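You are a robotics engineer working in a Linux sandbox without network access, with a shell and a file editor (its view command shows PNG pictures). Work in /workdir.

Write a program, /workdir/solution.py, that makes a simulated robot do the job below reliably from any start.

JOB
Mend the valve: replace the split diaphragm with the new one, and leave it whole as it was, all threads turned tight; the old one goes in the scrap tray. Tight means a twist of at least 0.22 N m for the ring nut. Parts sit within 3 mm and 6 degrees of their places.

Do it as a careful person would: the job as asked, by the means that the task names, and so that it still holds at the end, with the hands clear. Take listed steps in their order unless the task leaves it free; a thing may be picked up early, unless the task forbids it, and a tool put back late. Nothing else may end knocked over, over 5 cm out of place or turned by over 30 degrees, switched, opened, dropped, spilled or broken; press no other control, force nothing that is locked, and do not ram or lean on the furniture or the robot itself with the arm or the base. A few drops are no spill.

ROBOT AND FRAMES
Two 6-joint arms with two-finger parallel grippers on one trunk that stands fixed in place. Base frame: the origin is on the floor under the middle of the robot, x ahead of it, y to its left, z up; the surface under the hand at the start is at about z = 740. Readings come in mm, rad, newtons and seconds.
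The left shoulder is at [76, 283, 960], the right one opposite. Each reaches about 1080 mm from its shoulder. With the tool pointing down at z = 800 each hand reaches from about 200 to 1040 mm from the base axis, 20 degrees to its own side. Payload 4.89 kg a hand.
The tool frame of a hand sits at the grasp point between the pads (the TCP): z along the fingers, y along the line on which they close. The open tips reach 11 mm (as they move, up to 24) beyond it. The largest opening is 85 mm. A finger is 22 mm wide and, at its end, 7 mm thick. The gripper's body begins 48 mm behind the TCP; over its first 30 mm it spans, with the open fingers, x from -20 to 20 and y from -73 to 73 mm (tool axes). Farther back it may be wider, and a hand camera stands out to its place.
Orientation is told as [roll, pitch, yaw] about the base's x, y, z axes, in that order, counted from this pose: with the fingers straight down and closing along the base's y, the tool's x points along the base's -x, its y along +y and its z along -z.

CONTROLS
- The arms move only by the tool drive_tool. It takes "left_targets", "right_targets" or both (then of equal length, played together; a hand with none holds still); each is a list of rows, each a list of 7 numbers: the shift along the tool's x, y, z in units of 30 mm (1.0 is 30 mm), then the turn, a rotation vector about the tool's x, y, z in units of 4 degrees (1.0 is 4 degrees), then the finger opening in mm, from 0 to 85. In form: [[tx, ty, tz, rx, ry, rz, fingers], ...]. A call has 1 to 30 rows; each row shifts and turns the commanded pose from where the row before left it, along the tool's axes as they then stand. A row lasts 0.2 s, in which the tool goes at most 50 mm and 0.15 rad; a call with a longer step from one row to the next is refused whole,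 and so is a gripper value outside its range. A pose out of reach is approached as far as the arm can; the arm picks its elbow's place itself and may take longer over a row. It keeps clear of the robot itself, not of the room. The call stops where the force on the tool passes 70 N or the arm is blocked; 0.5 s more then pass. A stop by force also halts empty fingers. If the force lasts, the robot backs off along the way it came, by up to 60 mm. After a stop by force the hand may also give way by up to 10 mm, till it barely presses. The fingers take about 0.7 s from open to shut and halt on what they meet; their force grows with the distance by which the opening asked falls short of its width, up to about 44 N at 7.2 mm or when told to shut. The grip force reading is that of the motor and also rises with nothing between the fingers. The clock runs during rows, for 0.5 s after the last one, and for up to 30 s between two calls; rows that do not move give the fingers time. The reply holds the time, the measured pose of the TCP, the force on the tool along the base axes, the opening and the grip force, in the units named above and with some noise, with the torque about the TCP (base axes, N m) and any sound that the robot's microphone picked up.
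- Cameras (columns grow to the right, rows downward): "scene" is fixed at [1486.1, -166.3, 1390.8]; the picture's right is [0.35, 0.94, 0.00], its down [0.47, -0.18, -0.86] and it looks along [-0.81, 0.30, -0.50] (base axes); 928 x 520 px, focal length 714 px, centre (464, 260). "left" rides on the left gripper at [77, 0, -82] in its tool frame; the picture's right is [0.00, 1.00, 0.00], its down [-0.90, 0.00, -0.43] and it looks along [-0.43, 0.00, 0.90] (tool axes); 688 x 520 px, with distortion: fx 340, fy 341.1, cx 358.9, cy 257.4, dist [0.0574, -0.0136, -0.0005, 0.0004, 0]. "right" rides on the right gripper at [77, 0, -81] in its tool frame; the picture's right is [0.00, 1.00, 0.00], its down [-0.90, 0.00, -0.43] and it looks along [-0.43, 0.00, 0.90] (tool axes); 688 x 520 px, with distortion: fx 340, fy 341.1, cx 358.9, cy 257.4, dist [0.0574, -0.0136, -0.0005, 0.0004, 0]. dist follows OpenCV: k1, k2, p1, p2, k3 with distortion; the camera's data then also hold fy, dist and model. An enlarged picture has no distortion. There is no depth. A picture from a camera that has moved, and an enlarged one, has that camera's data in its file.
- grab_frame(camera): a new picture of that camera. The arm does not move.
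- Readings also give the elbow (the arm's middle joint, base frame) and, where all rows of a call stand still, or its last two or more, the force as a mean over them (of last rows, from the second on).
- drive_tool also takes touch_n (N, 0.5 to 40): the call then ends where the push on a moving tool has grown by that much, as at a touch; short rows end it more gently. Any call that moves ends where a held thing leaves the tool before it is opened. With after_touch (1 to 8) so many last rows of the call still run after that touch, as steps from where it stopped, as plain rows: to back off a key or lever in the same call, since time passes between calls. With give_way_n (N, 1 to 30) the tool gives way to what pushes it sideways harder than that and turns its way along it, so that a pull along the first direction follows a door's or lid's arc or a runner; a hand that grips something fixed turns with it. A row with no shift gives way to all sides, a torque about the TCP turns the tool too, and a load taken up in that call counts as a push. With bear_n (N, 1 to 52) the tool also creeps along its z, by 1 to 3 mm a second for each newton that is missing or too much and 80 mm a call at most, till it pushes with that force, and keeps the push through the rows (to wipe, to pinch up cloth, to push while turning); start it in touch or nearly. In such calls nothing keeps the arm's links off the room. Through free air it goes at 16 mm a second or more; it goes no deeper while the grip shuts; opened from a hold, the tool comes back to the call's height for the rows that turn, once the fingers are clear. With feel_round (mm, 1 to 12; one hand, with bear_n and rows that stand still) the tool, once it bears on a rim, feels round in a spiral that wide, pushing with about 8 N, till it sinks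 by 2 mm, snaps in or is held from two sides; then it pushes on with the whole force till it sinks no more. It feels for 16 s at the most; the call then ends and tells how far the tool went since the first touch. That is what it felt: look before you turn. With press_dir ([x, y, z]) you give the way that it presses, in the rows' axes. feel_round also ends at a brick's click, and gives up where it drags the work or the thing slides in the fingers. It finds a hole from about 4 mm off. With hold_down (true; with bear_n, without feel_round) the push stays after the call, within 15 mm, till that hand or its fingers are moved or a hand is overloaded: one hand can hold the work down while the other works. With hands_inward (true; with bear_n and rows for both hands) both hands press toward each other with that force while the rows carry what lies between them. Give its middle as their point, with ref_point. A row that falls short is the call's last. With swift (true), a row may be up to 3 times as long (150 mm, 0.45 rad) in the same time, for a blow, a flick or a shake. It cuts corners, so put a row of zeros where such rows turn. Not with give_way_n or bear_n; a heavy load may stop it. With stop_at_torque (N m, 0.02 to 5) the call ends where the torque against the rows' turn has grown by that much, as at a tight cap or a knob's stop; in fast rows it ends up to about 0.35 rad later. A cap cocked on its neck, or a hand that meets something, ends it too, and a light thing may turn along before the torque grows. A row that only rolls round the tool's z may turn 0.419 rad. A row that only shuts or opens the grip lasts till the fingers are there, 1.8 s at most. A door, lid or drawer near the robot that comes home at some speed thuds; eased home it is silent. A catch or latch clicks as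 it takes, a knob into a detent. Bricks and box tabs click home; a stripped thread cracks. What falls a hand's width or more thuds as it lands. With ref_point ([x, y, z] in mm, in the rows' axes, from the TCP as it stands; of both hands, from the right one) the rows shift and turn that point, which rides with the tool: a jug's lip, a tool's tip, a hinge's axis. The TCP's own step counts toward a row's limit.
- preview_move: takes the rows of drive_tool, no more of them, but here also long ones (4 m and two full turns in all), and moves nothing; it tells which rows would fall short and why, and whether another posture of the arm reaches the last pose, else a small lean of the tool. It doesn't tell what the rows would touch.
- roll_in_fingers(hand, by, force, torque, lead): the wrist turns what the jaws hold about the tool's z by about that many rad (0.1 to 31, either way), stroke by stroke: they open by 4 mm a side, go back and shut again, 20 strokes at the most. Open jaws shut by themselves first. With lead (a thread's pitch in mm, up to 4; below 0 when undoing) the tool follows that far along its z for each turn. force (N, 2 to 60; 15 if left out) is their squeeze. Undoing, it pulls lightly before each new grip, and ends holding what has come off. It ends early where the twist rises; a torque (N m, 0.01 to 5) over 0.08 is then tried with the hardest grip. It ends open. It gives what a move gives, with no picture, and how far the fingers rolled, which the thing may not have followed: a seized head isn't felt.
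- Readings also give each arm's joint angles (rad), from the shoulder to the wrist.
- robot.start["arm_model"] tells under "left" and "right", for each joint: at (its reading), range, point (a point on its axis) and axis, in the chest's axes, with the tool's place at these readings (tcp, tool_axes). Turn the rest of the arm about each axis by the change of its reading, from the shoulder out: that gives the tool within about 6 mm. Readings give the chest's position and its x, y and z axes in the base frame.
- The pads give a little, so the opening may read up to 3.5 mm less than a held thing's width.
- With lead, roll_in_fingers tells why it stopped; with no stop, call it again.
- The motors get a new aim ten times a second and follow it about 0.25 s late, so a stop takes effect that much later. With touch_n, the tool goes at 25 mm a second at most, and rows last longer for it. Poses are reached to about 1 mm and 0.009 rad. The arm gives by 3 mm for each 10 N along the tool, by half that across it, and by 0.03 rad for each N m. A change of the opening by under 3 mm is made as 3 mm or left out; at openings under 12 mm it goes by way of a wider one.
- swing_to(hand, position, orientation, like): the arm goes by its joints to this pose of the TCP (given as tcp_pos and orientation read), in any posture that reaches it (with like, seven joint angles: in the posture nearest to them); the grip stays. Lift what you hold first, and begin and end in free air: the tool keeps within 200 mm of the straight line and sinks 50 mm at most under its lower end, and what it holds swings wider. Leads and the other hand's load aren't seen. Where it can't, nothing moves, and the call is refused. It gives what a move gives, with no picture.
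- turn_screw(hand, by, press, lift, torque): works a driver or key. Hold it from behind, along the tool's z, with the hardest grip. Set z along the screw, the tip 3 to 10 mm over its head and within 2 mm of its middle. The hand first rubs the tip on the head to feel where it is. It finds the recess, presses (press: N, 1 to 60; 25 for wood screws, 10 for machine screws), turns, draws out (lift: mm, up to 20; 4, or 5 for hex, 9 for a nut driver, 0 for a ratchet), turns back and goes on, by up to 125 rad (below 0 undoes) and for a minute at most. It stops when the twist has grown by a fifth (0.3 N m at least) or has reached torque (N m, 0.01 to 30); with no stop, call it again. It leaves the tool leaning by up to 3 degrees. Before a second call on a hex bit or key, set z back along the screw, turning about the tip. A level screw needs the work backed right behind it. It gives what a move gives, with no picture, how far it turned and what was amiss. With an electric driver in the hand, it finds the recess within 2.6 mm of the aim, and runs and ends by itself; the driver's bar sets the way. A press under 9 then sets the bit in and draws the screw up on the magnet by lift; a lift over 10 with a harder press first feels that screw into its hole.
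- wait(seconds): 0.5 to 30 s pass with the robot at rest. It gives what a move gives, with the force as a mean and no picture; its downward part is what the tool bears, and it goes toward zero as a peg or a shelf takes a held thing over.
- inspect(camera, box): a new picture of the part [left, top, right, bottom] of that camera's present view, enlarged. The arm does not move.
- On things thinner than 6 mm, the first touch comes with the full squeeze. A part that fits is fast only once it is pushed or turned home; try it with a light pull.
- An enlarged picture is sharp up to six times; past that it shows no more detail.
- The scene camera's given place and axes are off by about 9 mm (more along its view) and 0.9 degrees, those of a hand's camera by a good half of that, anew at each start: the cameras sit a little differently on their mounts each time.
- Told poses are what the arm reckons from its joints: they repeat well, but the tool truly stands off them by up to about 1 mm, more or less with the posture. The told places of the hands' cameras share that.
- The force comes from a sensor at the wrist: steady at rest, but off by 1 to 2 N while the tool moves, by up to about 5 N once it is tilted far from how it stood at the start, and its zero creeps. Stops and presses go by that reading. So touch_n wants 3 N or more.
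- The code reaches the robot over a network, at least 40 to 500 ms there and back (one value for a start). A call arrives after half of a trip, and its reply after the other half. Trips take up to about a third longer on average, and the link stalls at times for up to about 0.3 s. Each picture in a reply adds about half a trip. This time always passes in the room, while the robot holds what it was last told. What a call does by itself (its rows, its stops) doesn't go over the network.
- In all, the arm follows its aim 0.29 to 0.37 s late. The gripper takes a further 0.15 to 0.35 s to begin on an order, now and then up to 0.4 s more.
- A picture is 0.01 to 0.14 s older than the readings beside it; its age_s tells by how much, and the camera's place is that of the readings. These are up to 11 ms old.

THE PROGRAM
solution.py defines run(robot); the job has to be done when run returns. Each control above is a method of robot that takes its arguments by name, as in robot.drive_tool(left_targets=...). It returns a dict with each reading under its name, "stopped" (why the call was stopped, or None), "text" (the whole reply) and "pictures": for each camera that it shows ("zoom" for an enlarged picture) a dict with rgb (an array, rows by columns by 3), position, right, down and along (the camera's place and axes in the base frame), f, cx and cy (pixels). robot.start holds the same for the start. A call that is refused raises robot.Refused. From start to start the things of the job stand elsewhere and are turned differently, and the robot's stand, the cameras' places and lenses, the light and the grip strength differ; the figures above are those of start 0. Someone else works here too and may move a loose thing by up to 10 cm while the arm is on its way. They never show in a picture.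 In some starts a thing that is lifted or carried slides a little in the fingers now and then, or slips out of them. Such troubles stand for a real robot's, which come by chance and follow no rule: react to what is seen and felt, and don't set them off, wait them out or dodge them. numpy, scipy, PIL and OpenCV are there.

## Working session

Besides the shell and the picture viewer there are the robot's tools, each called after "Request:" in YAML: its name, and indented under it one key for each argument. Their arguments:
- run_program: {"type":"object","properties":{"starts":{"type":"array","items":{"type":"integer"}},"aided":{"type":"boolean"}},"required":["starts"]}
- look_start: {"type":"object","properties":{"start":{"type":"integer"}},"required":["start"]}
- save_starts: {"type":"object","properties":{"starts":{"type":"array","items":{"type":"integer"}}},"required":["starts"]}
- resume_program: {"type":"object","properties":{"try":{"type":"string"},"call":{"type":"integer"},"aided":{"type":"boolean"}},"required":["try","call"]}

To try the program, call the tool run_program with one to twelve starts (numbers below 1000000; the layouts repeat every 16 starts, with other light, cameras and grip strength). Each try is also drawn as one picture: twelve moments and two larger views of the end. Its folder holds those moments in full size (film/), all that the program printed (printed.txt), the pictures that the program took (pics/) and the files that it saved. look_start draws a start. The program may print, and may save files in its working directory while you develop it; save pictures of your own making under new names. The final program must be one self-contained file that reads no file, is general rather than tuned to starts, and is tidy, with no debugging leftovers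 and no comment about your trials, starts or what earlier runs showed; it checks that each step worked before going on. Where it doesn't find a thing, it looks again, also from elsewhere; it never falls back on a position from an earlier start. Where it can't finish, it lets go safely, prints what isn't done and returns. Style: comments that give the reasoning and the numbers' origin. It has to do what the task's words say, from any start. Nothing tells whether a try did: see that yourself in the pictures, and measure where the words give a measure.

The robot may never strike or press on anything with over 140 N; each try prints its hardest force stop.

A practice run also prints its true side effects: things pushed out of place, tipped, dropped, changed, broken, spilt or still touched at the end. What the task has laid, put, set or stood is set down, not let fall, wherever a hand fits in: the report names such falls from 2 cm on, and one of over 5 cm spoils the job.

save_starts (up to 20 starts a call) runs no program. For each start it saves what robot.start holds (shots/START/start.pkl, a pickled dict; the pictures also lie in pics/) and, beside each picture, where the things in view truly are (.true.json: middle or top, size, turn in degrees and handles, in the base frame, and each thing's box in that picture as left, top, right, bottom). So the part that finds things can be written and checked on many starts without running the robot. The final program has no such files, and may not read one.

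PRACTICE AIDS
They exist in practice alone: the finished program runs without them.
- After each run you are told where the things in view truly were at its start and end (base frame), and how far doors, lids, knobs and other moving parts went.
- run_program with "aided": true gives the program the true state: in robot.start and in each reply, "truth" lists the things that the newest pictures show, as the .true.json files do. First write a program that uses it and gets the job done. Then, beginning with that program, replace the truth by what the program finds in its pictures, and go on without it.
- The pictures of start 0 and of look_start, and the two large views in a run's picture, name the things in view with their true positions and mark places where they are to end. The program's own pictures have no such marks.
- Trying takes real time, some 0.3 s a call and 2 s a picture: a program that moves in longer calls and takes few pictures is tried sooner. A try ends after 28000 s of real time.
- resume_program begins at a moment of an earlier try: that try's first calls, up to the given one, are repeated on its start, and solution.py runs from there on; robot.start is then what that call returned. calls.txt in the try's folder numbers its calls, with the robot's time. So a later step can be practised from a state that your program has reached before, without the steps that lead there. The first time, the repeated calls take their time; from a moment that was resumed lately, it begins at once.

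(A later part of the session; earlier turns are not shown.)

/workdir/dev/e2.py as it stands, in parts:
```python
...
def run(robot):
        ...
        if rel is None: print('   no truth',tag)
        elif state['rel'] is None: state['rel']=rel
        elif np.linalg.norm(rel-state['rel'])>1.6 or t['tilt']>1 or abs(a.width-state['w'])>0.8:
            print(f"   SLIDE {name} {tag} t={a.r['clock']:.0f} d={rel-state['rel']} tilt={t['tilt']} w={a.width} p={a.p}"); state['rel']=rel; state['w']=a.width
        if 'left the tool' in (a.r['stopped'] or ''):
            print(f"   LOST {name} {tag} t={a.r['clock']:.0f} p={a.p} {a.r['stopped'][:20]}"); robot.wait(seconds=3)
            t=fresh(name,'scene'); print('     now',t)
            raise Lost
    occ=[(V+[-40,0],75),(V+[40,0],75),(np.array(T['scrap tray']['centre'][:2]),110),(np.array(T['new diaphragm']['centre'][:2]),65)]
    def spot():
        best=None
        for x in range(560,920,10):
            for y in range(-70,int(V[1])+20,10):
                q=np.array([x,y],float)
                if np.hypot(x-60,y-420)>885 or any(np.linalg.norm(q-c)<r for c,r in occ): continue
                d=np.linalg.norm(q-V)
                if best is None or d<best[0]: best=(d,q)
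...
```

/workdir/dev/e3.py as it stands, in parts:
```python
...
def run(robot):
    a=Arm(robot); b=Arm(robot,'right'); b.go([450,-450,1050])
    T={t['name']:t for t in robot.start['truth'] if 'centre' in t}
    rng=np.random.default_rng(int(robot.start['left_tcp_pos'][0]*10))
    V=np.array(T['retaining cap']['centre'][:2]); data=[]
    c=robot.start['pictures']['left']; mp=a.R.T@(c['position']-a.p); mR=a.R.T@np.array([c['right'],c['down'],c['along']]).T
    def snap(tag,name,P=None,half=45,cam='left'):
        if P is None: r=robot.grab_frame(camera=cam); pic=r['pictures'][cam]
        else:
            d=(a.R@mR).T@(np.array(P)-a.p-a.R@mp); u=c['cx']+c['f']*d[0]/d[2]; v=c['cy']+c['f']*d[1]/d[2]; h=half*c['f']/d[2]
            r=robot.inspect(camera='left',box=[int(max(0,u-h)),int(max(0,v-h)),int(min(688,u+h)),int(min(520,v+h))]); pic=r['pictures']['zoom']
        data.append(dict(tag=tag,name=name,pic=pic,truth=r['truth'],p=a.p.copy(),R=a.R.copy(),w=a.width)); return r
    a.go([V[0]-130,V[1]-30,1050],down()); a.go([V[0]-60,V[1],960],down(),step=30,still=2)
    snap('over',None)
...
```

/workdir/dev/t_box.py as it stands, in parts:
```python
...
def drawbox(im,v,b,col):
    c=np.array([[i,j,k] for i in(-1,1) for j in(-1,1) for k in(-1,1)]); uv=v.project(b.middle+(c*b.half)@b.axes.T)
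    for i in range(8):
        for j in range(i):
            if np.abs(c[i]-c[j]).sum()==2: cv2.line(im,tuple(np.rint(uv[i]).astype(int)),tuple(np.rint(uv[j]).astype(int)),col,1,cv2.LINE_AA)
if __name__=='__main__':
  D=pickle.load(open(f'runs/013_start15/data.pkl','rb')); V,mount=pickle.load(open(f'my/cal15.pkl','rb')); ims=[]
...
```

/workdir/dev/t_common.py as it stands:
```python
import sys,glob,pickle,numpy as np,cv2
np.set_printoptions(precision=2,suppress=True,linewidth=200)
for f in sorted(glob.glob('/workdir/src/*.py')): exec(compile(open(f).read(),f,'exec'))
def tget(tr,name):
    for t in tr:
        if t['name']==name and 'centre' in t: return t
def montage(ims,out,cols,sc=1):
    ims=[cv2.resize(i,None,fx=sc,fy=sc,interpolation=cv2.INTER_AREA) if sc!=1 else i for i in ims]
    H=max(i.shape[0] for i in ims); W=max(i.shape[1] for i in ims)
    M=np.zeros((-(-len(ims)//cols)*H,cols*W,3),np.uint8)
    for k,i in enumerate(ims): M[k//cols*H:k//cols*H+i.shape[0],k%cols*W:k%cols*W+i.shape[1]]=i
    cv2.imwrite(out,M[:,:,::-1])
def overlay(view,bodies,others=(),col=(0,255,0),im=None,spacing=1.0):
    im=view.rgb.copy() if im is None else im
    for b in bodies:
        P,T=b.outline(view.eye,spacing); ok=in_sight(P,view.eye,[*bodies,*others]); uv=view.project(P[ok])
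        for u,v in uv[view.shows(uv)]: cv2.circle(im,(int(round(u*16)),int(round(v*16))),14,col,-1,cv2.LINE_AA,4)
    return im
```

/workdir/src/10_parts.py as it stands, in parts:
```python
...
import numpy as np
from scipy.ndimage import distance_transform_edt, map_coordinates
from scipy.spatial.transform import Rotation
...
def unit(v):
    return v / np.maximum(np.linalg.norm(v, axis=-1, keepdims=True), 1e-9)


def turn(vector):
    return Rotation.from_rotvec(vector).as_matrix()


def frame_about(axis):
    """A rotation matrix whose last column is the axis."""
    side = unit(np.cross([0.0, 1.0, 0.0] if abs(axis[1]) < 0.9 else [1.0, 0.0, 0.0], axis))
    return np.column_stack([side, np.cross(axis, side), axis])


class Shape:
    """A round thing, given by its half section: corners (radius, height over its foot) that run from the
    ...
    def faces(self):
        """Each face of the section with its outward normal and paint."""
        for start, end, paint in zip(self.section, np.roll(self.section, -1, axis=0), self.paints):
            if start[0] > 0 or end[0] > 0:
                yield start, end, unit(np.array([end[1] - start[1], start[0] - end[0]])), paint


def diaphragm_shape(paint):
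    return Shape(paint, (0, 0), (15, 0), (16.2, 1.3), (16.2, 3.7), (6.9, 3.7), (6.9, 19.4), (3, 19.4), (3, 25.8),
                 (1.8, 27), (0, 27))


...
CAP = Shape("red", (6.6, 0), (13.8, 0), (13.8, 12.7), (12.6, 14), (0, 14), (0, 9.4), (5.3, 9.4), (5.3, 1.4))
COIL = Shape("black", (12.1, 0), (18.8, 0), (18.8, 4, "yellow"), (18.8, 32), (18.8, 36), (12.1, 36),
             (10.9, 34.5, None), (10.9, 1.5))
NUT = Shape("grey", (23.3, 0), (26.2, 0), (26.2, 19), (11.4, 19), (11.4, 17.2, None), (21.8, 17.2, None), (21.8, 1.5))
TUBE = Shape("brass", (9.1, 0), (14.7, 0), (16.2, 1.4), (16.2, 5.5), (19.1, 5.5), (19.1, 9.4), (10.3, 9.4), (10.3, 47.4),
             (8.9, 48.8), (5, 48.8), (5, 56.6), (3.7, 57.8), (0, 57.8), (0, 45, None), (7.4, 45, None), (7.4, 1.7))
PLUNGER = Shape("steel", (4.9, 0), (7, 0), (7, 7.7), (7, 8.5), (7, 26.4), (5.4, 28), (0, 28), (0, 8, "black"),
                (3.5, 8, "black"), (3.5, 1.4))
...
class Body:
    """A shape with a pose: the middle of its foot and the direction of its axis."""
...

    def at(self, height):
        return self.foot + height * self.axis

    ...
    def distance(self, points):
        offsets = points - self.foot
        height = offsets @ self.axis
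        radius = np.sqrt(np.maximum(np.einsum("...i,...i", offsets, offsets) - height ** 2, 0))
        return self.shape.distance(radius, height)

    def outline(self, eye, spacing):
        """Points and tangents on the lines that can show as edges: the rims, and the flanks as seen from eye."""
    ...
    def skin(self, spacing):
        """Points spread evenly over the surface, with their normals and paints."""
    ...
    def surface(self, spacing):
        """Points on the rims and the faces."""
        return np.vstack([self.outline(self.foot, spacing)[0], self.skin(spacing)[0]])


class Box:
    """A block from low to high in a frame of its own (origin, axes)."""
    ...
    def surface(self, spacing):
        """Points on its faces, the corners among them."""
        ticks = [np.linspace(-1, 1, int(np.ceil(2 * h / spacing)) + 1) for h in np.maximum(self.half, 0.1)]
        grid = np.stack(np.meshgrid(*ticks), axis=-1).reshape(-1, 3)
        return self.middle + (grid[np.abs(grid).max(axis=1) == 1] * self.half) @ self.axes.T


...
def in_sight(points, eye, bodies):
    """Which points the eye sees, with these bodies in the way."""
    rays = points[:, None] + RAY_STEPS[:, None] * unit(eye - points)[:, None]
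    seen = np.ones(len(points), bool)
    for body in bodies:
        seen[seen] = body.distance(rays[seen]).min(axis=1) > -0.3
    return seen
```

View /workdir/my/m.png

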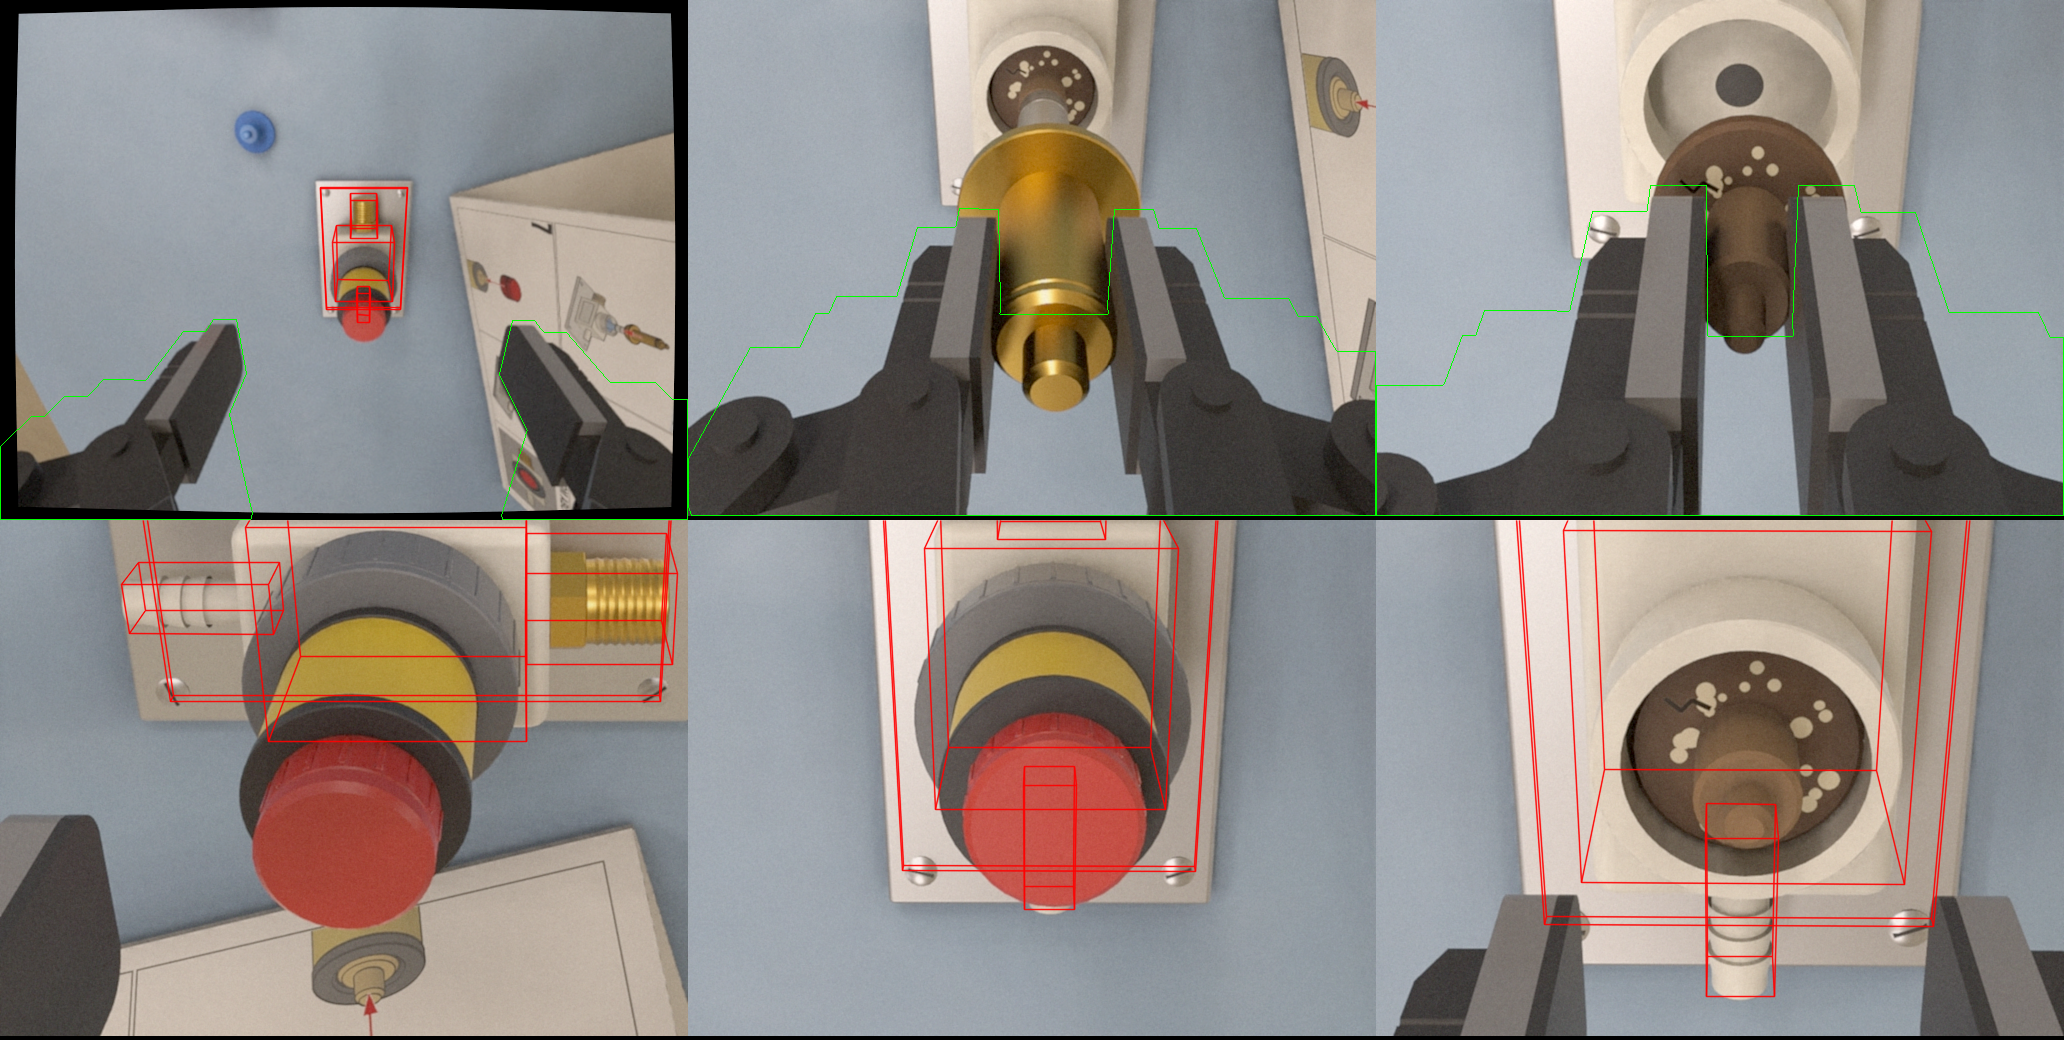

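```bash
cd /workdir; cat > src/15_hand.py <<'E'


def tip_reach(opening):
    """How far the fingertips stand beyond the TCP: they swing on 57 mm links, from 11 mm open to 24 mm shut."""
    return 11 + 0.94 * (np.sqrt(57.1 ** 2 - (opening / 2 - 4.9) ** 2) - 43)


def finger_boxes(opening, origin=(0, 0, 0), axes=np.eye(3)):
    """Both fingers in the tool frame: pad, back and links, measured from pictures of the gripper."""
    y, z = opening / 2, tip_reach(opening)
    blocks = [(11, y, y + 7, z - 37, z), (11, y + 7, y + 13.5, z - 37, z - 6), (14, y + 7, y + 21, z - 40, z - 28),
              (14, y + 4, y + 29, z - 56, z - 38), (19.5, y + 6, y + 20, -60, z - 40)]
    return [Box((-x, side * y0, z0), (x, side * y1, z1), origin, axes) for x, y0, y1, z0, z1 in blocks for side in (-1, 1)]


# The rest of the hand in the tool frame: palm with links, housing, camera with its bracket, and the box opposite.
HAND_BOXES = [Box((-20, -73, -100), (20, 73, -48)), Box((-38, -38, -200), (38, 38, -85)),
              Box((38, -24, -125), (97, 24, -81)), Box((-54, -18, -120), (-31, 18, -80))]
E
cat > src/20_see.py <<'E'


# A paint's colour next to the table's, which cancels the light and the camera's cast: the logarithms of red over
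# green, blue over green and brightness, as (mean, spread), sampled from pictures of the parts.
PAINTS = {
    "table": ((0.0, 0.0, -0.1), (0.06, 0.06, 0.5)),
    "red": ((1.2, -0.22, -0.7), (0.32, 0.16, 0.8)),
    "yellow": ((0.3, -1.15, -0.5), (0.12, 0.32, 0.7)),
    "brass": ((0.35, -1.0, -0.7), (0.15, 0.32, 0.8)),
    "brown": ((0.38, -0.41, -0.9), (0.09, 0.11, 0.5)),
    "blue": ((-0.42, 0.42, -0.5), (0.18, 0.14, 0.7)),
    "grey": ((0.12, -0.11, -0.55), (0.05, 0.05, 0.45)),
    "black": ((0.14, -0.13, -1.1), (0.09, 0.09, 0.45)),
    "steel": ((0.15, -0.17, 0.0), (0.06, 0.07, 0.7)),
    "white": ((0.16, -0.21, 0.2), (0.08, 0.09, 0.4)),
}
FAINT_EDGE = 0.08  # a step of 8 % in colour: well over the grain, and about what a crease in one paint shows
HEADINGS = 8  # directions into which the coarse search sorts edges


class View:
    """A picture without distortion, with the camera's place. mount is what is known of the camera's error:
    a shift (mm) and a turn (rad) in its own axes."""

    def __init__(self, picture, mount, table_colour=None):
        self.rgb, self.table_colour = picture["rgb"], table_colour
        self.usable = np.ones(self.rgb.shape[:2], np.uint8)
        self.focal = np.array([picture["f"], picture.get("fy", picture["f"])])
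        self.centre = np.array([picture["cx"], picture["cy"]])
        if picture.get("dist") is not None:
            matrix = np.array([[self.focal[0], 0, self.centre[0]], [0, self.focal[1], self.centre[1]], [0, 0, 1]])
            self.rgb, self.usable = (cv2.undistort(i, matrix, np.array(picture["dist"])) for i in (self.rgb, self.usable))
        self.usable = cv2.erode(self.usable, np.ones((7, 7), np.uint8), borderValue=0)
        told = np.column_stack([picture["right"], picture["down"], picture["along"]])
        self.told = np.array(picture["position"], float), Rotation.from_matrix(told).as_matrix()
        self.correct(mount)
        self._maps = {}

    def correct(self, mount):
        self.eye = self.told[0] + self.told[1] @ mount[:3]
        self.axes = self.told[1] @ turn(mount[3:])

    def project(self, points):
        local = (points - self.eye) @ self.axes
        return local[..., :2] / np.maximum(local[..., 2:], 5.0) * self.focal + self.centre

    def scale(self, point):
        """Pixels per mm at a point."""
        return self.focal[0] / max((point - self.eye) @ self.axes[:, 2], 50.0)

    def cast(self, pixels, z):
        """Where the rays through these pixels meet the level z."""
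        flat = (np.asarray(pixels, float) - self.centre) / self.focal
        rays = np.concatenate([flat, np.ones_like(flat[..., :1])], axis=-1) @ self.axes.T
        return self.eye + rays * (z - self.eye[2]) / np.minimum(rays[..., 2:], -1e-6)

    def index(self, pixels):
        """Rows and columns of these pixels; those outside land on the border, which is never usable."""
        height, width = self.usable.shape
        return (np.clip(pixels[..., 1] + 0.5, 0, height - 1).astype(int),
                np.clip(pixels[..., 0] + 0.5, 0, width - 1).astype(int))

    def shows(self, pixels):
        return self.usable[self.index(pixels)] > 0

    def covered_by(self, things):
        """The pixels within the outlines of these boxes or bodies."""
        mask = np.zeros_like(self.usable)
        for thing in things:
            cv2.fillConvexPoly(mask, cv2.convexHull(np.rint(self.project(thing.surface(15))).astype(np.int32)), 1)
        return mask

    def colour_at(self, points):
        pixels = self.project(points)
        return np.median(self.rgb[self.index(pixels[self.shows(pixels)])], axis=0)

    def paint(self, name):
        """For each pixel, how well it matches the paint, from 0 to 1."""
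        if "tint" not in self._maps:
            soft = cv2.GaussianBlur(self.rgb.astype(np.float32), (0, 0), 1.2)
            red, green, blue = cv2.split(np.log((soft + 8) / np.float32(self.table_colour + 8)))
            self._maps["tint"] = np.dstack([red - green, blue - green, (red + green + blue) / 3])
        if name not in self._maps:
            mean, spread = np.float32(PAINTS[name])
            self._maps[name] = np.exp(-0.25 * (((self._maps["tint"] - mean) / spread) ** 2).sum(axis=2)) * self.usable
        return self._maps[name]

    def slopes(self, blur):
        """The colour's change along columns and rows, scaled so that a step reads the same at any blur.
        Logarithms make an edge in the shade count like one in the light."""
        blur = max(1.0, round(blur * 2) / 2)
        if blur not in self._maps:
            soft = cv2.GaussianBlur(np.log(self.rgb.astype(np.float32) + 25), (0, 0), blur)
            self._maps[blur] = [cv2.Sobel(soft, -1, *d, scale=2.5 * blur / 8) for d in ((1, 0), (0, 1))]
        return self._maps[blur]

    def edge_maps(self, slack):
        """For each heading and pixel, whether an edge of that heading passes within slack pixels, from 0 to 1."""
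        key = ("edges", max(1, round(slack)))
        if key not in self._maps:
            dx, dy = self.slopes(min(slack / 3, 2))
            disc = cv2.getStructuringElement(cv2.MORPH_ELLIPSE, (key[1] | 1,) * 2)
            maps = []
            for angle in np.arange(HEADINGS) * np.pi / HEADINGS:
                votes = edge_vote(step_across(dx, dy, float(np.cos(angle)), float(np.sin(angle))) / 2)
                maps.append(cv2.GaussianBlur(cv2.dilate(votes, disc), (0, 0), key[1] / 3))
            self._maps[key] = np.where(self.usable, maps, np.float32(0.25))  # the unseen speaks neither for nor against
        return self._maps[key]

    def normals(self, points, tangents):
        along = unit(self.project(points + 0.1 * tangents) - self.project(points))
        return np.column_stack([along[:, 1], -along[:, 0]])

    def edges_of(self, body, others, spacing):
        """The body's visible edge points and their tangents; where edges coincide in the picture, one is kept."""
        points, tangents = body.outline(self.eye, spacing)
        seen = np.flatnonzero(in_sight(points, self.eye, [body, *others]))
        cells = np.floor(self.project(points[seen]) / (0.6 * spacing * self.scale(body.middle)))
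        seen = seen[np.unique(cells @ [1, 1e4], return_index=True)[1]]
        return points[seen], tangents[seen]

    def faces_of(self, body, others, spacing):
        """Points on the body's visible faces, by paint."""
        points, normals, paints = body.skin(spacing)
        seen = (unit(self.eye - points) * normals).sum(axis=1) > 0.3
        seen[seen] = in_sight(points[seen], self.eye, [body, *others])
        return {paint: points[seen & (paints == paint)] for paint in set(paints[seen]) - {None}}

    def likeness(self, edges, faces, shifts, slack):
        """How well edges (points, tangents) and painted faces show in the picture under each of the shifts."""
        middle = np.median(shifts, axis=0)
        normals = self.normals(edges[0] + middle, edges[1])
        headings = np.rint(np.arctan2(normals[:, 1], normals[:, 0]) / np.pi * HEADINGS).astype(int) % HEADINGS
        maps = self.edge_maps(slack * self.scale(middle + edges[0].mean(axis=0)))
        score = maps[(headings, *self.index(self.project(shifts[:, None] + edges[0])))].mean(axis=1)
        count = sum(map(len, faces.values()))
        for paint, points in faces.items():
            score += 0.6 * self.paint(paint)[self.index(self.project(shifts[:, None] + points))].sum(axis=1) / count
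        return score

    def patches(self, paint, z, area, ignore=0):
        """The middles, cast onto the level z, of the patches of a paint that have about this area (mm2), best first."""
        mask = cv2.morphologyEx(np.uint8(self.paint(paint) * (1 - ignore) > 0.45), cv2.MORPH_CLOSE, np.ones((3, 3)))
        _, _, stats, middles = cv2.connectedComponentsWithStats(mask)
        places = self.cast(middles[1:], z)
        misfit = np.abs(np.log(stats[1:, cv2.CC_STAT_AREA] / np.array([self.scale(p) ** 2 for p in places]) / area))
        return [places[i] for i in np.argsort(misfit) if misfit[i] < 2]


def step_across(dx, dy, nx, ny):
    """The colour step across an edge with this normal; a step along it counts against it."""
    across, along = dx * nx + dy * ny, dy * nx - dx * ny
    across, along = (np.sqrt(np.einsum("...i,...i", step, step)) for step in (across, along))
    return np.maximum(across - 1.5 * along, 0)


def edge_vote(step):
    return step ** 2 / (step ** 2 + FAINT_EDGE ** 2)


def edge_equations(view, body, others, reach):
    """Searches across each of the body's edges for the picture's, within about reach (mm). Returns how each edge
    point moves with the body's shift and turn and with the camera's, how far it should move, and its weight."""
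    points, tangents = view.edges_of(body, others, 1.5)
    keep = view.shows(view.project(points))
    if keep.sum() < 5:
        return np.zeros((0, 12)), np.zeros(0), np.zeros(0)
    points, normals = points[keep], view.normals(points[keep], tangents[keep])
    scale = view.scale(body.middle)
    spread = max(reach * scale, 1.0)
    ticks, tick = np.linspace(-3 * spread, 3 * spread, 31, retstep=True)
    pixels = np.float32(view.project(points)[:, None] + ticks[:, None] * normals[:, None])
    dx, dy = (cv2.remap(slope, pixels, None, cv2.INTER_LINEAR) for slope in view.slopes(min(spread / 3, 4)))
    steps = step_across(dx, dy, normals[:, None, :1], normals[:, None, 1:])
    before, here, after = steps[:, :-2], steps[:, 1:-1], steps[:, 2:]
    peak = (here > before) & (here >= after)
    offsets = ticks[1:-1] + peak * tick * 0.5 * (after - before) / np.maximum(2 * here - before - after, 1e-6)
    votes = peak * edge_vote(here) * np.exp(-0.5 * (offsets / spread) ** 2)
    best = np.arange(len(points)), votes.argmax(axis=1)
    local = (points - view.eye) @ view.axes
    pull = normals * view.focal / local[:, 2:]
    pull = np.column_stack([pull, -(pull * local[:, :2]).sum(axis=1) / local[:, 2]]) / scale
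    world = pull @ view.axes.T
    rates = np.hstack([world, np.cross(points - body.middle, world), -pull, -np.cross(local, pull)])
    return rates, offsets[best] / scale, votes[best]


def solve_step(equations, columns, reach, spreads, so_far):
    """The least-squares step for these columns of the edge equations, given how far each may stray in all."""
    rates, offsets, weights = (np.concatenate(part) for part in zip(*equations))
    weighted = rates[:, columns].T * weights / (3 * reach) ** 2  # neighbouring points err together
    stiffness = 1 / np.square(spreads)
    return np.linalg.solve(weighted @ rates[:, columns] + np.diag(stiffness), weighted @ offsets - stiffness * so_far)


class Match:
    """A body laid onto the edges in some views. shift (mm) and tilt (rad) tell how far the guess may be off.
    support is the share of its edges that show, colour how well its paints do, and score ranks rival poses."""

    def __init__(self, body, views, others, shift=(10, 10, 10), tilt=0.4):
        moved = np.zeros(6)
        for reach in (2, 1.5, 1.2, 1, 0.7, 0.5, 0.35, 0.35):
            equations = [edge_equations(view, body, others, reach) for view in views]
            step = solve_step(equations, slice(6), reach, [*shift, tilt, tilt, tilt], moved)
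            moved += step
            body = Body.about(body.shape, body.middle + step[:3], turn(step[3:]) @ body.axis)
        votes = np.concatenate([weights for _, _, weights in equations])
        paints = [np.zeros(0)]
        for view in views:
            for paint, points in view.faces_of(body, others, 2.5).items():
                pixels = view.project(points)
                paints.append(view.paint(paint)[view.index(pixels[view.shows(pixels)])])
        paints = np.concatenate(paints)
        self.body = body
        self.support = votes.sum() / max(len(votes), 25 * len(views))
        self.colour = paints.sum() / max(len(paints), 5)
        # A pose that explains more edges beats one that merely claims fewer.
        self.score = (votes - 0.3).sum() * (0.3 + self.colour)


def grid(centre, radius, step):
    """Points of the plane within radius of a centre."""
    ticks = np.arange(-(radius // step), radius // step + 1) * step
    points = np.stack(np.meshgrid(ticks, ticks), axis=-1).reshape(-1, 2)
    return points[np.linalg.norm(points, axis=1) <= radius] + centre[:2]


def search(shape, views, places, axes, ground, slack, count):
    """The likeliest bodies with their middle over one of the places and one of the axes, resting on the ground
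    (a function that gives the height under points)."""
    found = []
    spacing = max(shape.radius, shape.height / 2) / 4
    for axis in axes:
        body = Body.about(shape, np.zeros(3), axis)
        hull = body.surface(1.5 * spacing)
        middles = np.column_stack([places, (ground(places[:, None] + hull[:, :2]) - hull[:, 2]).max(axis=1)])
        body = Body.about(shape, np.median(middles, axis=0), axis)
        scores = sum(view.likeness(view.edges_of(body, (), spacing), view.faces_of(body, (), spacing),
                                   middles - body.middle, slack) for view in views)
        found.append((scores.max(), Body.about(shape, middles[scores.argmax()], axis)))
    return [body for _, body in sorted(found, key=lambda entry: -entry[0])[:count]]


def directions(tilts):
    """Unit vectors at these tilts (degrees) from upright, about 20 degrees apart all round."""
    return [np.array([np.sin(tilt) * np.cos(angle), np.sin(tilt) * np.sin(angle), np.cos(tilt)])
            for tilt in np.radians(tilts)
            for angle in np.linspace(0, 2 * np.pi, max(1, round(18 * np.sin(tilt))), endpoint=False)]
E
python - <<'E'
s=open('/workdir/src/10_parts.py').read()
s=s.replace('''    def at(self, height):''','''    @classmethod
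    def about(cls, shape, middle, axis):
        return cls(shape, middle - axis * shape.height / 2, axis)

    def at(self, height):''')
s=s.replace("from scipy.ndimage import distance_transform_edt, map_coordinates","from scipy.ndimage import distance_transform_edt")
open('/workdir/src/10_parts.py','w').write(s)
E
cat > dev/t_search.py <<'E'
exec(open('/workdir/dev/t_common.py').read())
import time
SH={'retaining cap':CAP,'solenoid coil':COIL,'ring nut':NUT,'guide tube':TUBE,'plunger':PLUNGER,'split diaphragm':diaphragm_shape('brown'),'new diaphragm':diaphragm_shape('blue')}
REST={'guide tube':103,'split diaphragm':120,'new diaphragm':120}
poses=pickle.load(open('my/poses.pkl','rb')); rng=np.random.default_rng(0)
for s in (10,15):
    D=pickle.load(open(f'runs/013_start{s}/data.pkl','rb')); V,mount=pickle.load(open(f'my/cal{s}.pkl','rb'))
    ref=View(D['data'][0]['pic'],mount).colour_at(np.array([[V[0]-x,V[1]-y,740] for x in range(-40,200,10) for y in range(50,200,10)]))
    for s2,name,foot,axis in poses:
        if s2!=s: continue
        sh=SH[name]; true=Body(sh,foot,axis)
        views=[View(d['pic'],mount,ref) for d in D['data'] if d['tag']=='close' and d['name']==name][:2]
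        t=time.time()
        hy=search(sh,views,grid(true.middle[:2]+rng.normal(size=2)*6,30,2.5),directions([0,20,45,70,REST.get(name,90),135,160,180]),lambda p:740+0*p[...,0]+(4 if 'nut' in name else 0),2.5,8)
        t1=time.time()-t
        hy+=[Body.about(sh,h.middle,-h.axis) for h in hy[:2]]
        ms=sorted([Match(h,views,()) for h in hy],key=lambda m:-m.score)
        err=lambda m:np.degrees(np.arccos(np.clip(m.body.axis@true.axis,-1,1)))
        riv=[m for m in ms if m.body.axis@ms[0].body.axis<.9]
        m=ms[0]; print(s,f'{name:16s} d={np.linalg.norm(m.body.middle-true.middle):.1f} a={err(m):.0f} sup={m.support:.2f} col={m.colour:.2f} sc={m.score:.0f} n={sum(err(x)<5 for x in ms)}', f'| rival a={err(riv[0]):.0f} sup={riv[0].support:.2f} sc={riv[0].score:.0f}' if riv else '',f't={t1:.1f} {time.time()-t:.1f}')
E
python dev/t_search.py
```

```text
10 retaining cap    d=0.1 a=0 sup=0.88 col=0.76 sc=181 n=7 | rival a=180 sup=0.60 sc=85 t=1.2 1.5
10 solenoid coil    d=0.4 a=0 sup=0.79 col=0.82 sc=321 n=2 | rival a=179 sup=0.78 sc=321 t=1.2 1.7
10 ring nut         d=0.2 a=0 sup=0.78 col=0.73 sc=235 n=5 | rival a=38 sup=0.32 sc=11 t=1.3 1.8
10 guide tube       d=0.3 a=1 sup=0.70 col=0.76 sc=298 n=1 | rival a=177 sup=0.24 sc=-32 t=1.1 1.6
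10 plunger          d=0.8 a=0 sup=0.62 col=0.40 sc=42 n=1 | rival a=179 sup=0.36 sc=9 t=0.9 1.1
10 split diaphragm  d=0.1 a=0 sup=0.74 col=0.92 sc=178 n=3 | rival a=79 sup=0.20 sc=-37 t=1.1 1.4
10 new diaphragm    d=0.5 a=1 sup=0.60 col=0.86 sc=102 n=1 | rival a=166 sup=0.15 sc=-26 t=1.3 1.6
15 retaining cap    d=0.2 a=1 sup=0.85 col=0.83 sc=184 n=4 | rival a=179 sup=0.60 sc=89 t=1.1 1.4
15 solenoid coil    d=0.5 a=1 sup=0.76 col=0.83 sc=304 n=2 | rival a=179 sup=0.75 sc=304 t=1.3 1.7
15 ring nut         d=0.2 a=1 sup=0.72 col=0.87 sc=225 n=5 | rival a=43 sup=0.22 sc=-37 t=1.5 2.0
15 guide tube       d=0.1 a=0 sup=0.72 col=0.77 sc=277 n=1 | rival a=174 sup=0.24 sc=-29 t=1.2 1.7
15 plunger          d=3.1 a=178 sup=0.37 col=0.63 sc=12 n=0 | rival a=13 sup=0.33 sc=7 t=1.1 1.3
15 split diaphragm  d=0.1 a=0 sup=0.63 col=0.79 sc=119 n=2 | rival a=75 sup=0.22 sc=-27 t=1.2 1.5
15 new diaphragm    d=0.1 a=0 sup=0.77 col=0.92 sc=194 n=1 | rival a=130 sup=0.34 sc=15 t=1.2 1.5
```

```bash
cd /workdir; cat >> src/20_see.py <<'E'


def best_match(shape, views, places, axes, ground, others):
    """The pose that suits the views best: a coarse search, a finer one round each of its likeliest finds
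    (either way up, since the ends of some parts look alike), and then the edge fit."""
    guesses = search(shape, views, places, axes, ground, 2.5, 8)
    if len(axes) == 1:
        guesses = search(shape, views, grid(guesses[0].middle, 4, 1), axes, ground, 1, 1)
        return Match(guesses[0], views, others, (5, 5, 1.5), 0.03)
    matches = []
    for guess in guesses + [Body.about(shape, g.middle, -g.axis) for g in guesses[:3]]:
        sides = frame_about(guess.axis)[:, :2]
        near = [unit(guess.axis + sides @ offset) for offset in grid(np.zeros(2), 0.21, 0.1)]
        guess, = search(shape, views, grid(guess.middle, 5, 1), near, ground, 1, 1)
        matches.append(Match(guess, views, others, (3, 3, 3), 0.1))
    return max(matches, key=lambda match: match.score)


class Sketch:
    """A larger thing that stands flat on the table, known by one rectangle of it (corners in its own frame), the
    paint inside that, and the boxes that it fills. Its pose is a place on the table and a yaw."""

    def __init__(self, corners, paint, boxes):
        corners = np.array(corners, float)
        sides = np.roll(corners, -1, axis=0) - corners
        along = np.linspace(0.1, 0.9, 12)[:, None, None]
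        self.points, self.tangents = (corners + along * sides).reshape(-1, 3), np.tile(unit(sides), (12, 1))
        self.inside = corners.mean(axis=0) + 0.92 * (self.points - corners.mean(axis=0))
        self.paint, self.blocks = paint, boxes
        self.place, self.yaw = None, 0.0

    def boxes(self):
        axes = turn(self.yaw * UP)
        return [Box(-b.half, b.half, self.place + axes @ b.middle, axes @ b.axes) for b in self.blocks]

    def best(self, views, slacks, centre, radius, step, yaws):
        """The best of a grid of places and yaws, as (score, place, yaw)."""
        places = grid(centre, radius, step)
        places = np.column_stack([places, np.full(len(places), centre[2])])
        found = []
        for yaw in yaws:
            axes = turn(yaw * UP)
            edges, faces = (self.points @ axes.T, self.tangents @ axes.T), {self.paint: self.inside @ axes.T}
            scores = sum(view.likeness(edges, faces, places, slack) for view, slack in zip(views, slacks)) / len(views)
            scores -= 0.01 * np.linalg.norm(places - centre, axis=1) / radius  # where nothing shows, it stays put
            found.append((scores.max(), places[scores.argmax()], yaw))
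        return max(found, key=lambda entry: entry[0])

    def fit(self, view, centre, radius, yaws, slack):
        """Coarse to fine in one view, as (score, place, yaw)."""
        _, place, yaw = self.best([view], [2 * slack], centre, radius, 2 * slack, yaws)
        spread = 2 * slack / np.linalg.norm(self.points[:, :2], axis=1).max()
        return self.best([view], [slack], place, 4 * slack, slack / 2, yaw + np.linspace(-1.5, 1.5, 7) * spread)


def leaflet_sketch():
    """An A3 sheet (420 by 297 mm) on a card stand. It faces its own -y and leans back from its lower edge."""
    lean = np.radians(26.5)
    back, top = 297 * np.sin(lean), 297 * np.cos(lean)
    return Sketch([(-210, 0, 0), (210, 0, 0), (210, back, top), (-210, back, top)], "white",
                  [Box((-210, 0, 0), (210, 6, 297), axes=turn([-lean, 0, 0])), Box((-210, 0, 0), (210, 195, 5))])


def tray_sketch():
    """The scrap tray: 110 by 85 mm and 22 high, with a floor of 4 mm and walls of 3."""
    walls = [Box((52 * s, -42.5, 0), (55 * s, 42.5, 22)) for s in (-1, 1)]
    walls += [Box((-55, 39.5 * s, 0), (55, 42.5 * s, 22)) for s in (-1, 1)]
    return Sketch([(-55, -42.5, 22), (55, -42.5, 22), (55, 42.5, 22), (-55, 42.5, 22)], "red",
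                  [Box((-55, -42.5, 0), (55, 42.5, 4)), *walls])


def base_sketch():
    """The valve's plate and housing about its axis, with the inlet and the hose barb as one bar through it."""
    return Sketch([(-70, -42, 3), (70, -42, 3), (70, 42, 3), (-70, 42, 3)], "steel",
                  [Box((-70, -42, 0), (70, 42, 3)), Box((-32, -23, 0), (32, 23, 42)), Box((-62, -10, 12), (62, 10, 32))])
E
cat > dev/t_scene.py <<'E'
exec(open('/workdir/dev/t_common.py').read())
import time,json
exec(open('dev/t_box.py').read().split("if __name__")[0].split('\n',1)[1])
STACK=Shape("grey",(0,0),(26.2,0),(26.2,19),(18.8,19,"black"),(18.8,23,"yellow"),(18.8,51,"black"),(18.8,55,"black"),(13.8,55,"red"),(13.8,69,"red"),(0,69))
NEW=diaphragm_shape('blue'); ims=[]
for s in map(int,sys.argv[1:]) if sys.argv[1:] else range(16):
    st=pickle.load(open(f'shots/{s}/start.pkl','rb')); tr=[]
    for f in glob.glob(f'shots/{s}/pics/*.true.json'): tr+=json.load(open(f))['things']
    t0=time.time()
    v=View(st['pictures']['scene'],np.zeros(6)); g=grid(np.array([700,80]),200,10); v.table_colour=v.colour_at(np.c_[g,740+0*g[:,0]])
    c=v.patches('yellow',823,700)[:6]; ms=[]
    for p in c:
        b,=search(STACK,[v],grid(p,30,2.5),[UP],lambda p:786+0*p[...,0],2.5,1); ms.append(Match(b,[v],(),(5,5,1),.01))
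    ms.sort(key=lambda m:-m.score); m=ms[0]; V=np.array(tget(tr,'retaining cap')['centre'][:2])
    line=f"{s:2d} {v.table_colour} valve err={m.body.foot[:2]-V} sup={m.support:.2f} col={m.colour:.2f} sc={m.score:.0f} next={ms[1].score if len(ms)>1 else 0:.0f}"
    a,b=[unit((p-v.eye)@v.axes) for p in (m.body.middle,np.r_[V,820.5])]; v.correct(np.r_[0,0,0,np.cross(a,b)])
    o=np.r_[V,740]; L=leaflet_sketch(); sc,L.place,L.yaw=L.fit(v,o+[0,150,0],330,np.radians(np.arange(-60,61,3)),5)
    t=tget(tr,'leaflet')
    if t: y=np.radians(t['yaw']); line+=f" | leaf {sc:.2f} err={(L.place-t['centre'])@turn(y*UP)} {np.degrees(L.yaw)-t['yaw']:.1f}"
    else: line+=f" | leaf {sc:.2f}"
    T=tray_sketch(); f=[T.fit(v,np.r_[p[:2],740],40,np.radians(np.arange(0,180,8)),3) for p in v.patches('red',752,8000)[:3]]; sc,T.place,T.yaw=max(f,key=lambda e:e[0])
    t=tget(tr,'scrap tray'); line+=f" | tray {sc:.2f} err={(T.place-t['centre'])[:2]} {(np.degrees(T.yaw)-t['yaw']+90)%180-90:.0f}"
    c=v.patches('blue',750,700,v.covered_by(L.boxes())); t=tget(tr,'new diaphragm'); line+=f" | new n={len(c)} {(c[0]-t['centre'])[:2] if c and t else ''}"
    print(line,f'{time.time()-t0:.1f}s')
    im=v.rgb.copy()
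    for b in L.boxes()+T.boxes(): drawbox(im,v,b,(0,255,0))
    ims.append(im)
montage(ims,'my/m.png',4,.5)
E
python dev/t_scene.py; sed -i 's/^        hy=search.*/        m=best_match(sh,views,grid(true.middle[:2]+rng.normal(size=2)*6,30,2.5),directions([0,20,45,70,REST.get(name,90),135,160,180]),lambda p:740+0*p[...,0]+(4 if "nut" in name else 0),())/; /hy+=/d; s/^        ms=sorted.*/        ms=[m]/' dev/t_search.py; python dev/t_search.py
```

```text
 0 [111. 130. 157.] valve err=[ 5.66 -3.69] sup=0.70 col=0.72 sc=189 next=-28 | leaf 1.29 | tray 1.41 err=[ 3.76 -1.93] 0 | new n=1 [4.5  0.52] 1.2s
 1 [146. 160. 178.] valve err=[7.91 4.56] sup=0.73 col=0.74 sc=206 next=-17 | leaf 1.30 err=[   0.07  -84.62 -133.  ] 1.2 | tray 1.44 err=[ 0.29 -2.06] 0 | new n=1 [ 3.36 -1.81] 1.0s
 2 [107. 129. 155.] valve err=[8.94 5.14] sup=0.76 col=0.74 sc=219 next=-11 | leaf 1.24 err=[  -4.35  -78.42 -133.  ] 1.0 | tray 1.43 err=[-2.72 -4.98] -3 | new n=1 [-5.6  -7.35] 1.0s
 3 [113. 131. 151.] valve err=[-13.06   4.6 ] sup=0.74 col=0.77 sc=211 next=9 | leaf 1.30 err=[   5.24  -92.87 -133.  ] 0.8 | tray 1.51 err=[-7.49  1.11] -1 | new n=1 [-0.21 -0.99] 1.2s
 4 [124. 144. 168.] valve err=[ 3.24 10.14] sup=0.75 col=0.72 sc=213 next=12 | leaf 1.41 err=[   1.19  -92.64 -133.  ] -1.0 | tray 1.43 err=[4.53 0.27] -0 | new n=1 [ 3.62 -0.06] 1.0s
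 5 [102. 115. 138.] valve err=[-24.3   -9.11] sup=0.73 col=0.69 sc=196 next=10 | leaf 1.26 err=[   2.04  -79.98 -133.  ] 1.0 | tray 1.41 err=[-2.29  0.79] -2 | new n=1 [ 2.71 -2.61] 1.2s
 6 [106. 122. 139.] valve err=[ -5.57 -10.89] sup=0.78 col=0.74 sc=222 next=220 | leaf 1.41 err=[   1.78  -87.45 -133.  ] 0.0 | tray 1.46 err=[5.66 2.  ] -2 | new n=1 [ 9.69 -1.3 ] 1.2s
 7 [113. 133. 159.] valve err=[  7.26 -12.99] sup=0.73 col=0.72 sc=203 next=11 | leaf 1.32 | tray 1.45 err=[-2.84 -2.54] -1 | new n=1 [ 3.48 -1.89] 1.2s
 8 [107. 120. 134.] valve err=[-8.49  2.52] sup=0.69 col=0.69 sc=182 next=-0 | leaf 1.27 err=[  -3.05  -78.21 -133.  ] -1.0 | tray 1.40 err=[ 2.38 -1.1 ] -3 | new n=1 [ 4.18 -2.47] 1.0s
10 retaining cap    d=0.1 a=0 sup=0.88 col=0.76 sc=179 n=1  t=2.1 2.1
10 solenoid coil    d=0.4 a=180 sup=0.78 col=0.82 sc=319 n=0  t=2.4 2.4
10 ring nut         d=0.2 a=0 sup=0.78 col=0.73 sc=234 n=1  t=2.6 2.6
10 guide tube       d=0.3 a=1 sup=0.70 col=0.76 sc=298 n=1  t=2.4 2.4
10 plunger          d=0.8 a=1 sup=0.57 col=0.44 sc=39 n=1  t=1.8 1.8
10 split diaphragm  d=0.1 a=0 sup=0.74 col=0.92 sc=178 n=1  t=2.2 2.2
10 new diaphragm    d=0.3 a=1 sup=0.69 col=0.86 sc=134 n=1  t=2.4 2.4
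15 retaining cap    d=0.1 a=1 sup=0.85 col=0.83 sc=184 n=1  t=2.1 2.1
15 solenoid coil    d=0.5 a=1 sup=0.76 col=0.83 sc=305 n=1  t=2.7 2.7
15 ring nut         d=0.1 a=1 sup=0.71 col=0.87 sc=223 n=1  t=3.0 3.0
15 guide tube       d=0.1 a=0 sup=0.72 col=0.77 sc=277 n=1  t=2.8 2.8
15 plunger          d=25.4 a=11 sup=0.32 col=0.89 sc=6 n=0  t=2.1 2.1
15 split diaphragm  d=0.1 a=0 sup=0.63 col=0.79 sc=118 n=1  t=2.3 2.3
15 new diaphragm    d=0.1 a=0 sup=0.77 col=0.92 sc=194 n=1  t=2.2 2.2Traceback (most recent call last):
  File "/workdir/dev/t_scene.py", line 22, in <module>
    t=tget(tr,'scrap tray'); line+=f" | tray {sc:.2f} err={(T.place-t['centre'])[:2]} {(np.degrees(T.yaw)-t['yaw']+90)%180-90:.0f}"
                                                                    ~^^^^^^^^^^
TypeError: 'NoneType' object is not subscriptable
```

```bash
cd /workdir; cat > dev/t_pl.py <<'E'
exec(open('/workdir/dev/t_common.py').read())
s=15;name='plunger';sh=PLUNGER
D=pickle.load(open(f'runs/013_start{s}/data.pkl','rb')); V,mount=pickle.load(open(f'my/cal{s}.pkl','rb'))
ref=View(D['data'][0]['pic'],mount).colour_at(np.array([[V[0]-x,V[1]-y,740] for x in range(-40,200,10) for y in range(50,200,10)]))
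true=[Body(sh,f,a) for s2,n,f,a in pickle.load(open('my/poses.pkl','rb')) if s2==s and n==name][0]
views=[View(d['pic'],mount,ref) for d in D['data'] if d['tag']=='close' and d['name']==name]
m=Match(true,views[:2],()); print(m.support,m.colour,m.score,true.middle,true.axis)
g=lambda p:740+0*p[...,0]
for b in search(sh,views[:2],grid(true.middle,30,2.5),directions([0,20,45,70,90,135,160,180]),g,2.5,14): print(b.middle-true.middle,b.axis)
ims=[overlay(v,[m.body]) for v in views]+[np.dstack([np.uint8(255*v.edge_maps(2.5*v.scale(true.middle)).max(0)),np.uint8(255*v.edge_maps(2.5*v.scale(true.middle)).mean(0)),np.uint8(255*v.paint('steel'))]) for v in views]
montage(ims,'my/m.png',3,.7)
E
python dev/t_pl.py
```

```text
0.5971891016125762 0.6171285990159958 59.418216120238675 [763.01 145.41 747.98] [-0.19  0.98  0.01]
[ 0.    0.   -0.98] [-0.17  0.98  0.  ]
[25.   -2.5   6.02] [0. 0. 1.]
[25.    5.   -0.98] [0.17 0.98 0.  ]
[25.    5.   -0.98] [-0.17 -0.98  0.  ]
[30.    0.   -0.98] [-1.  0.  0.]
[25.    7.5   3.38] [0.09 0.94 0.34]
[30.    0.   -0.98] [1. 0. 0.]
[25.   12.5  -0.98] [ 0.17 -0.98  0.  ]
[20.   -2.5   7.57] [-0.34  0.    0.94]
[25.    0.    7.57] [0.34 0.   0.94]
[25.   7.5  6.8] [0.09 0.7  0.71]
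[25.   5.   6.8] [ 0.09 -0.7   0.71]
[22.5   5.    3.38] [ 0.09 -0.94  0.34]
[22.5   2.5   7.51] [-0.17  0.3   0.94]
```

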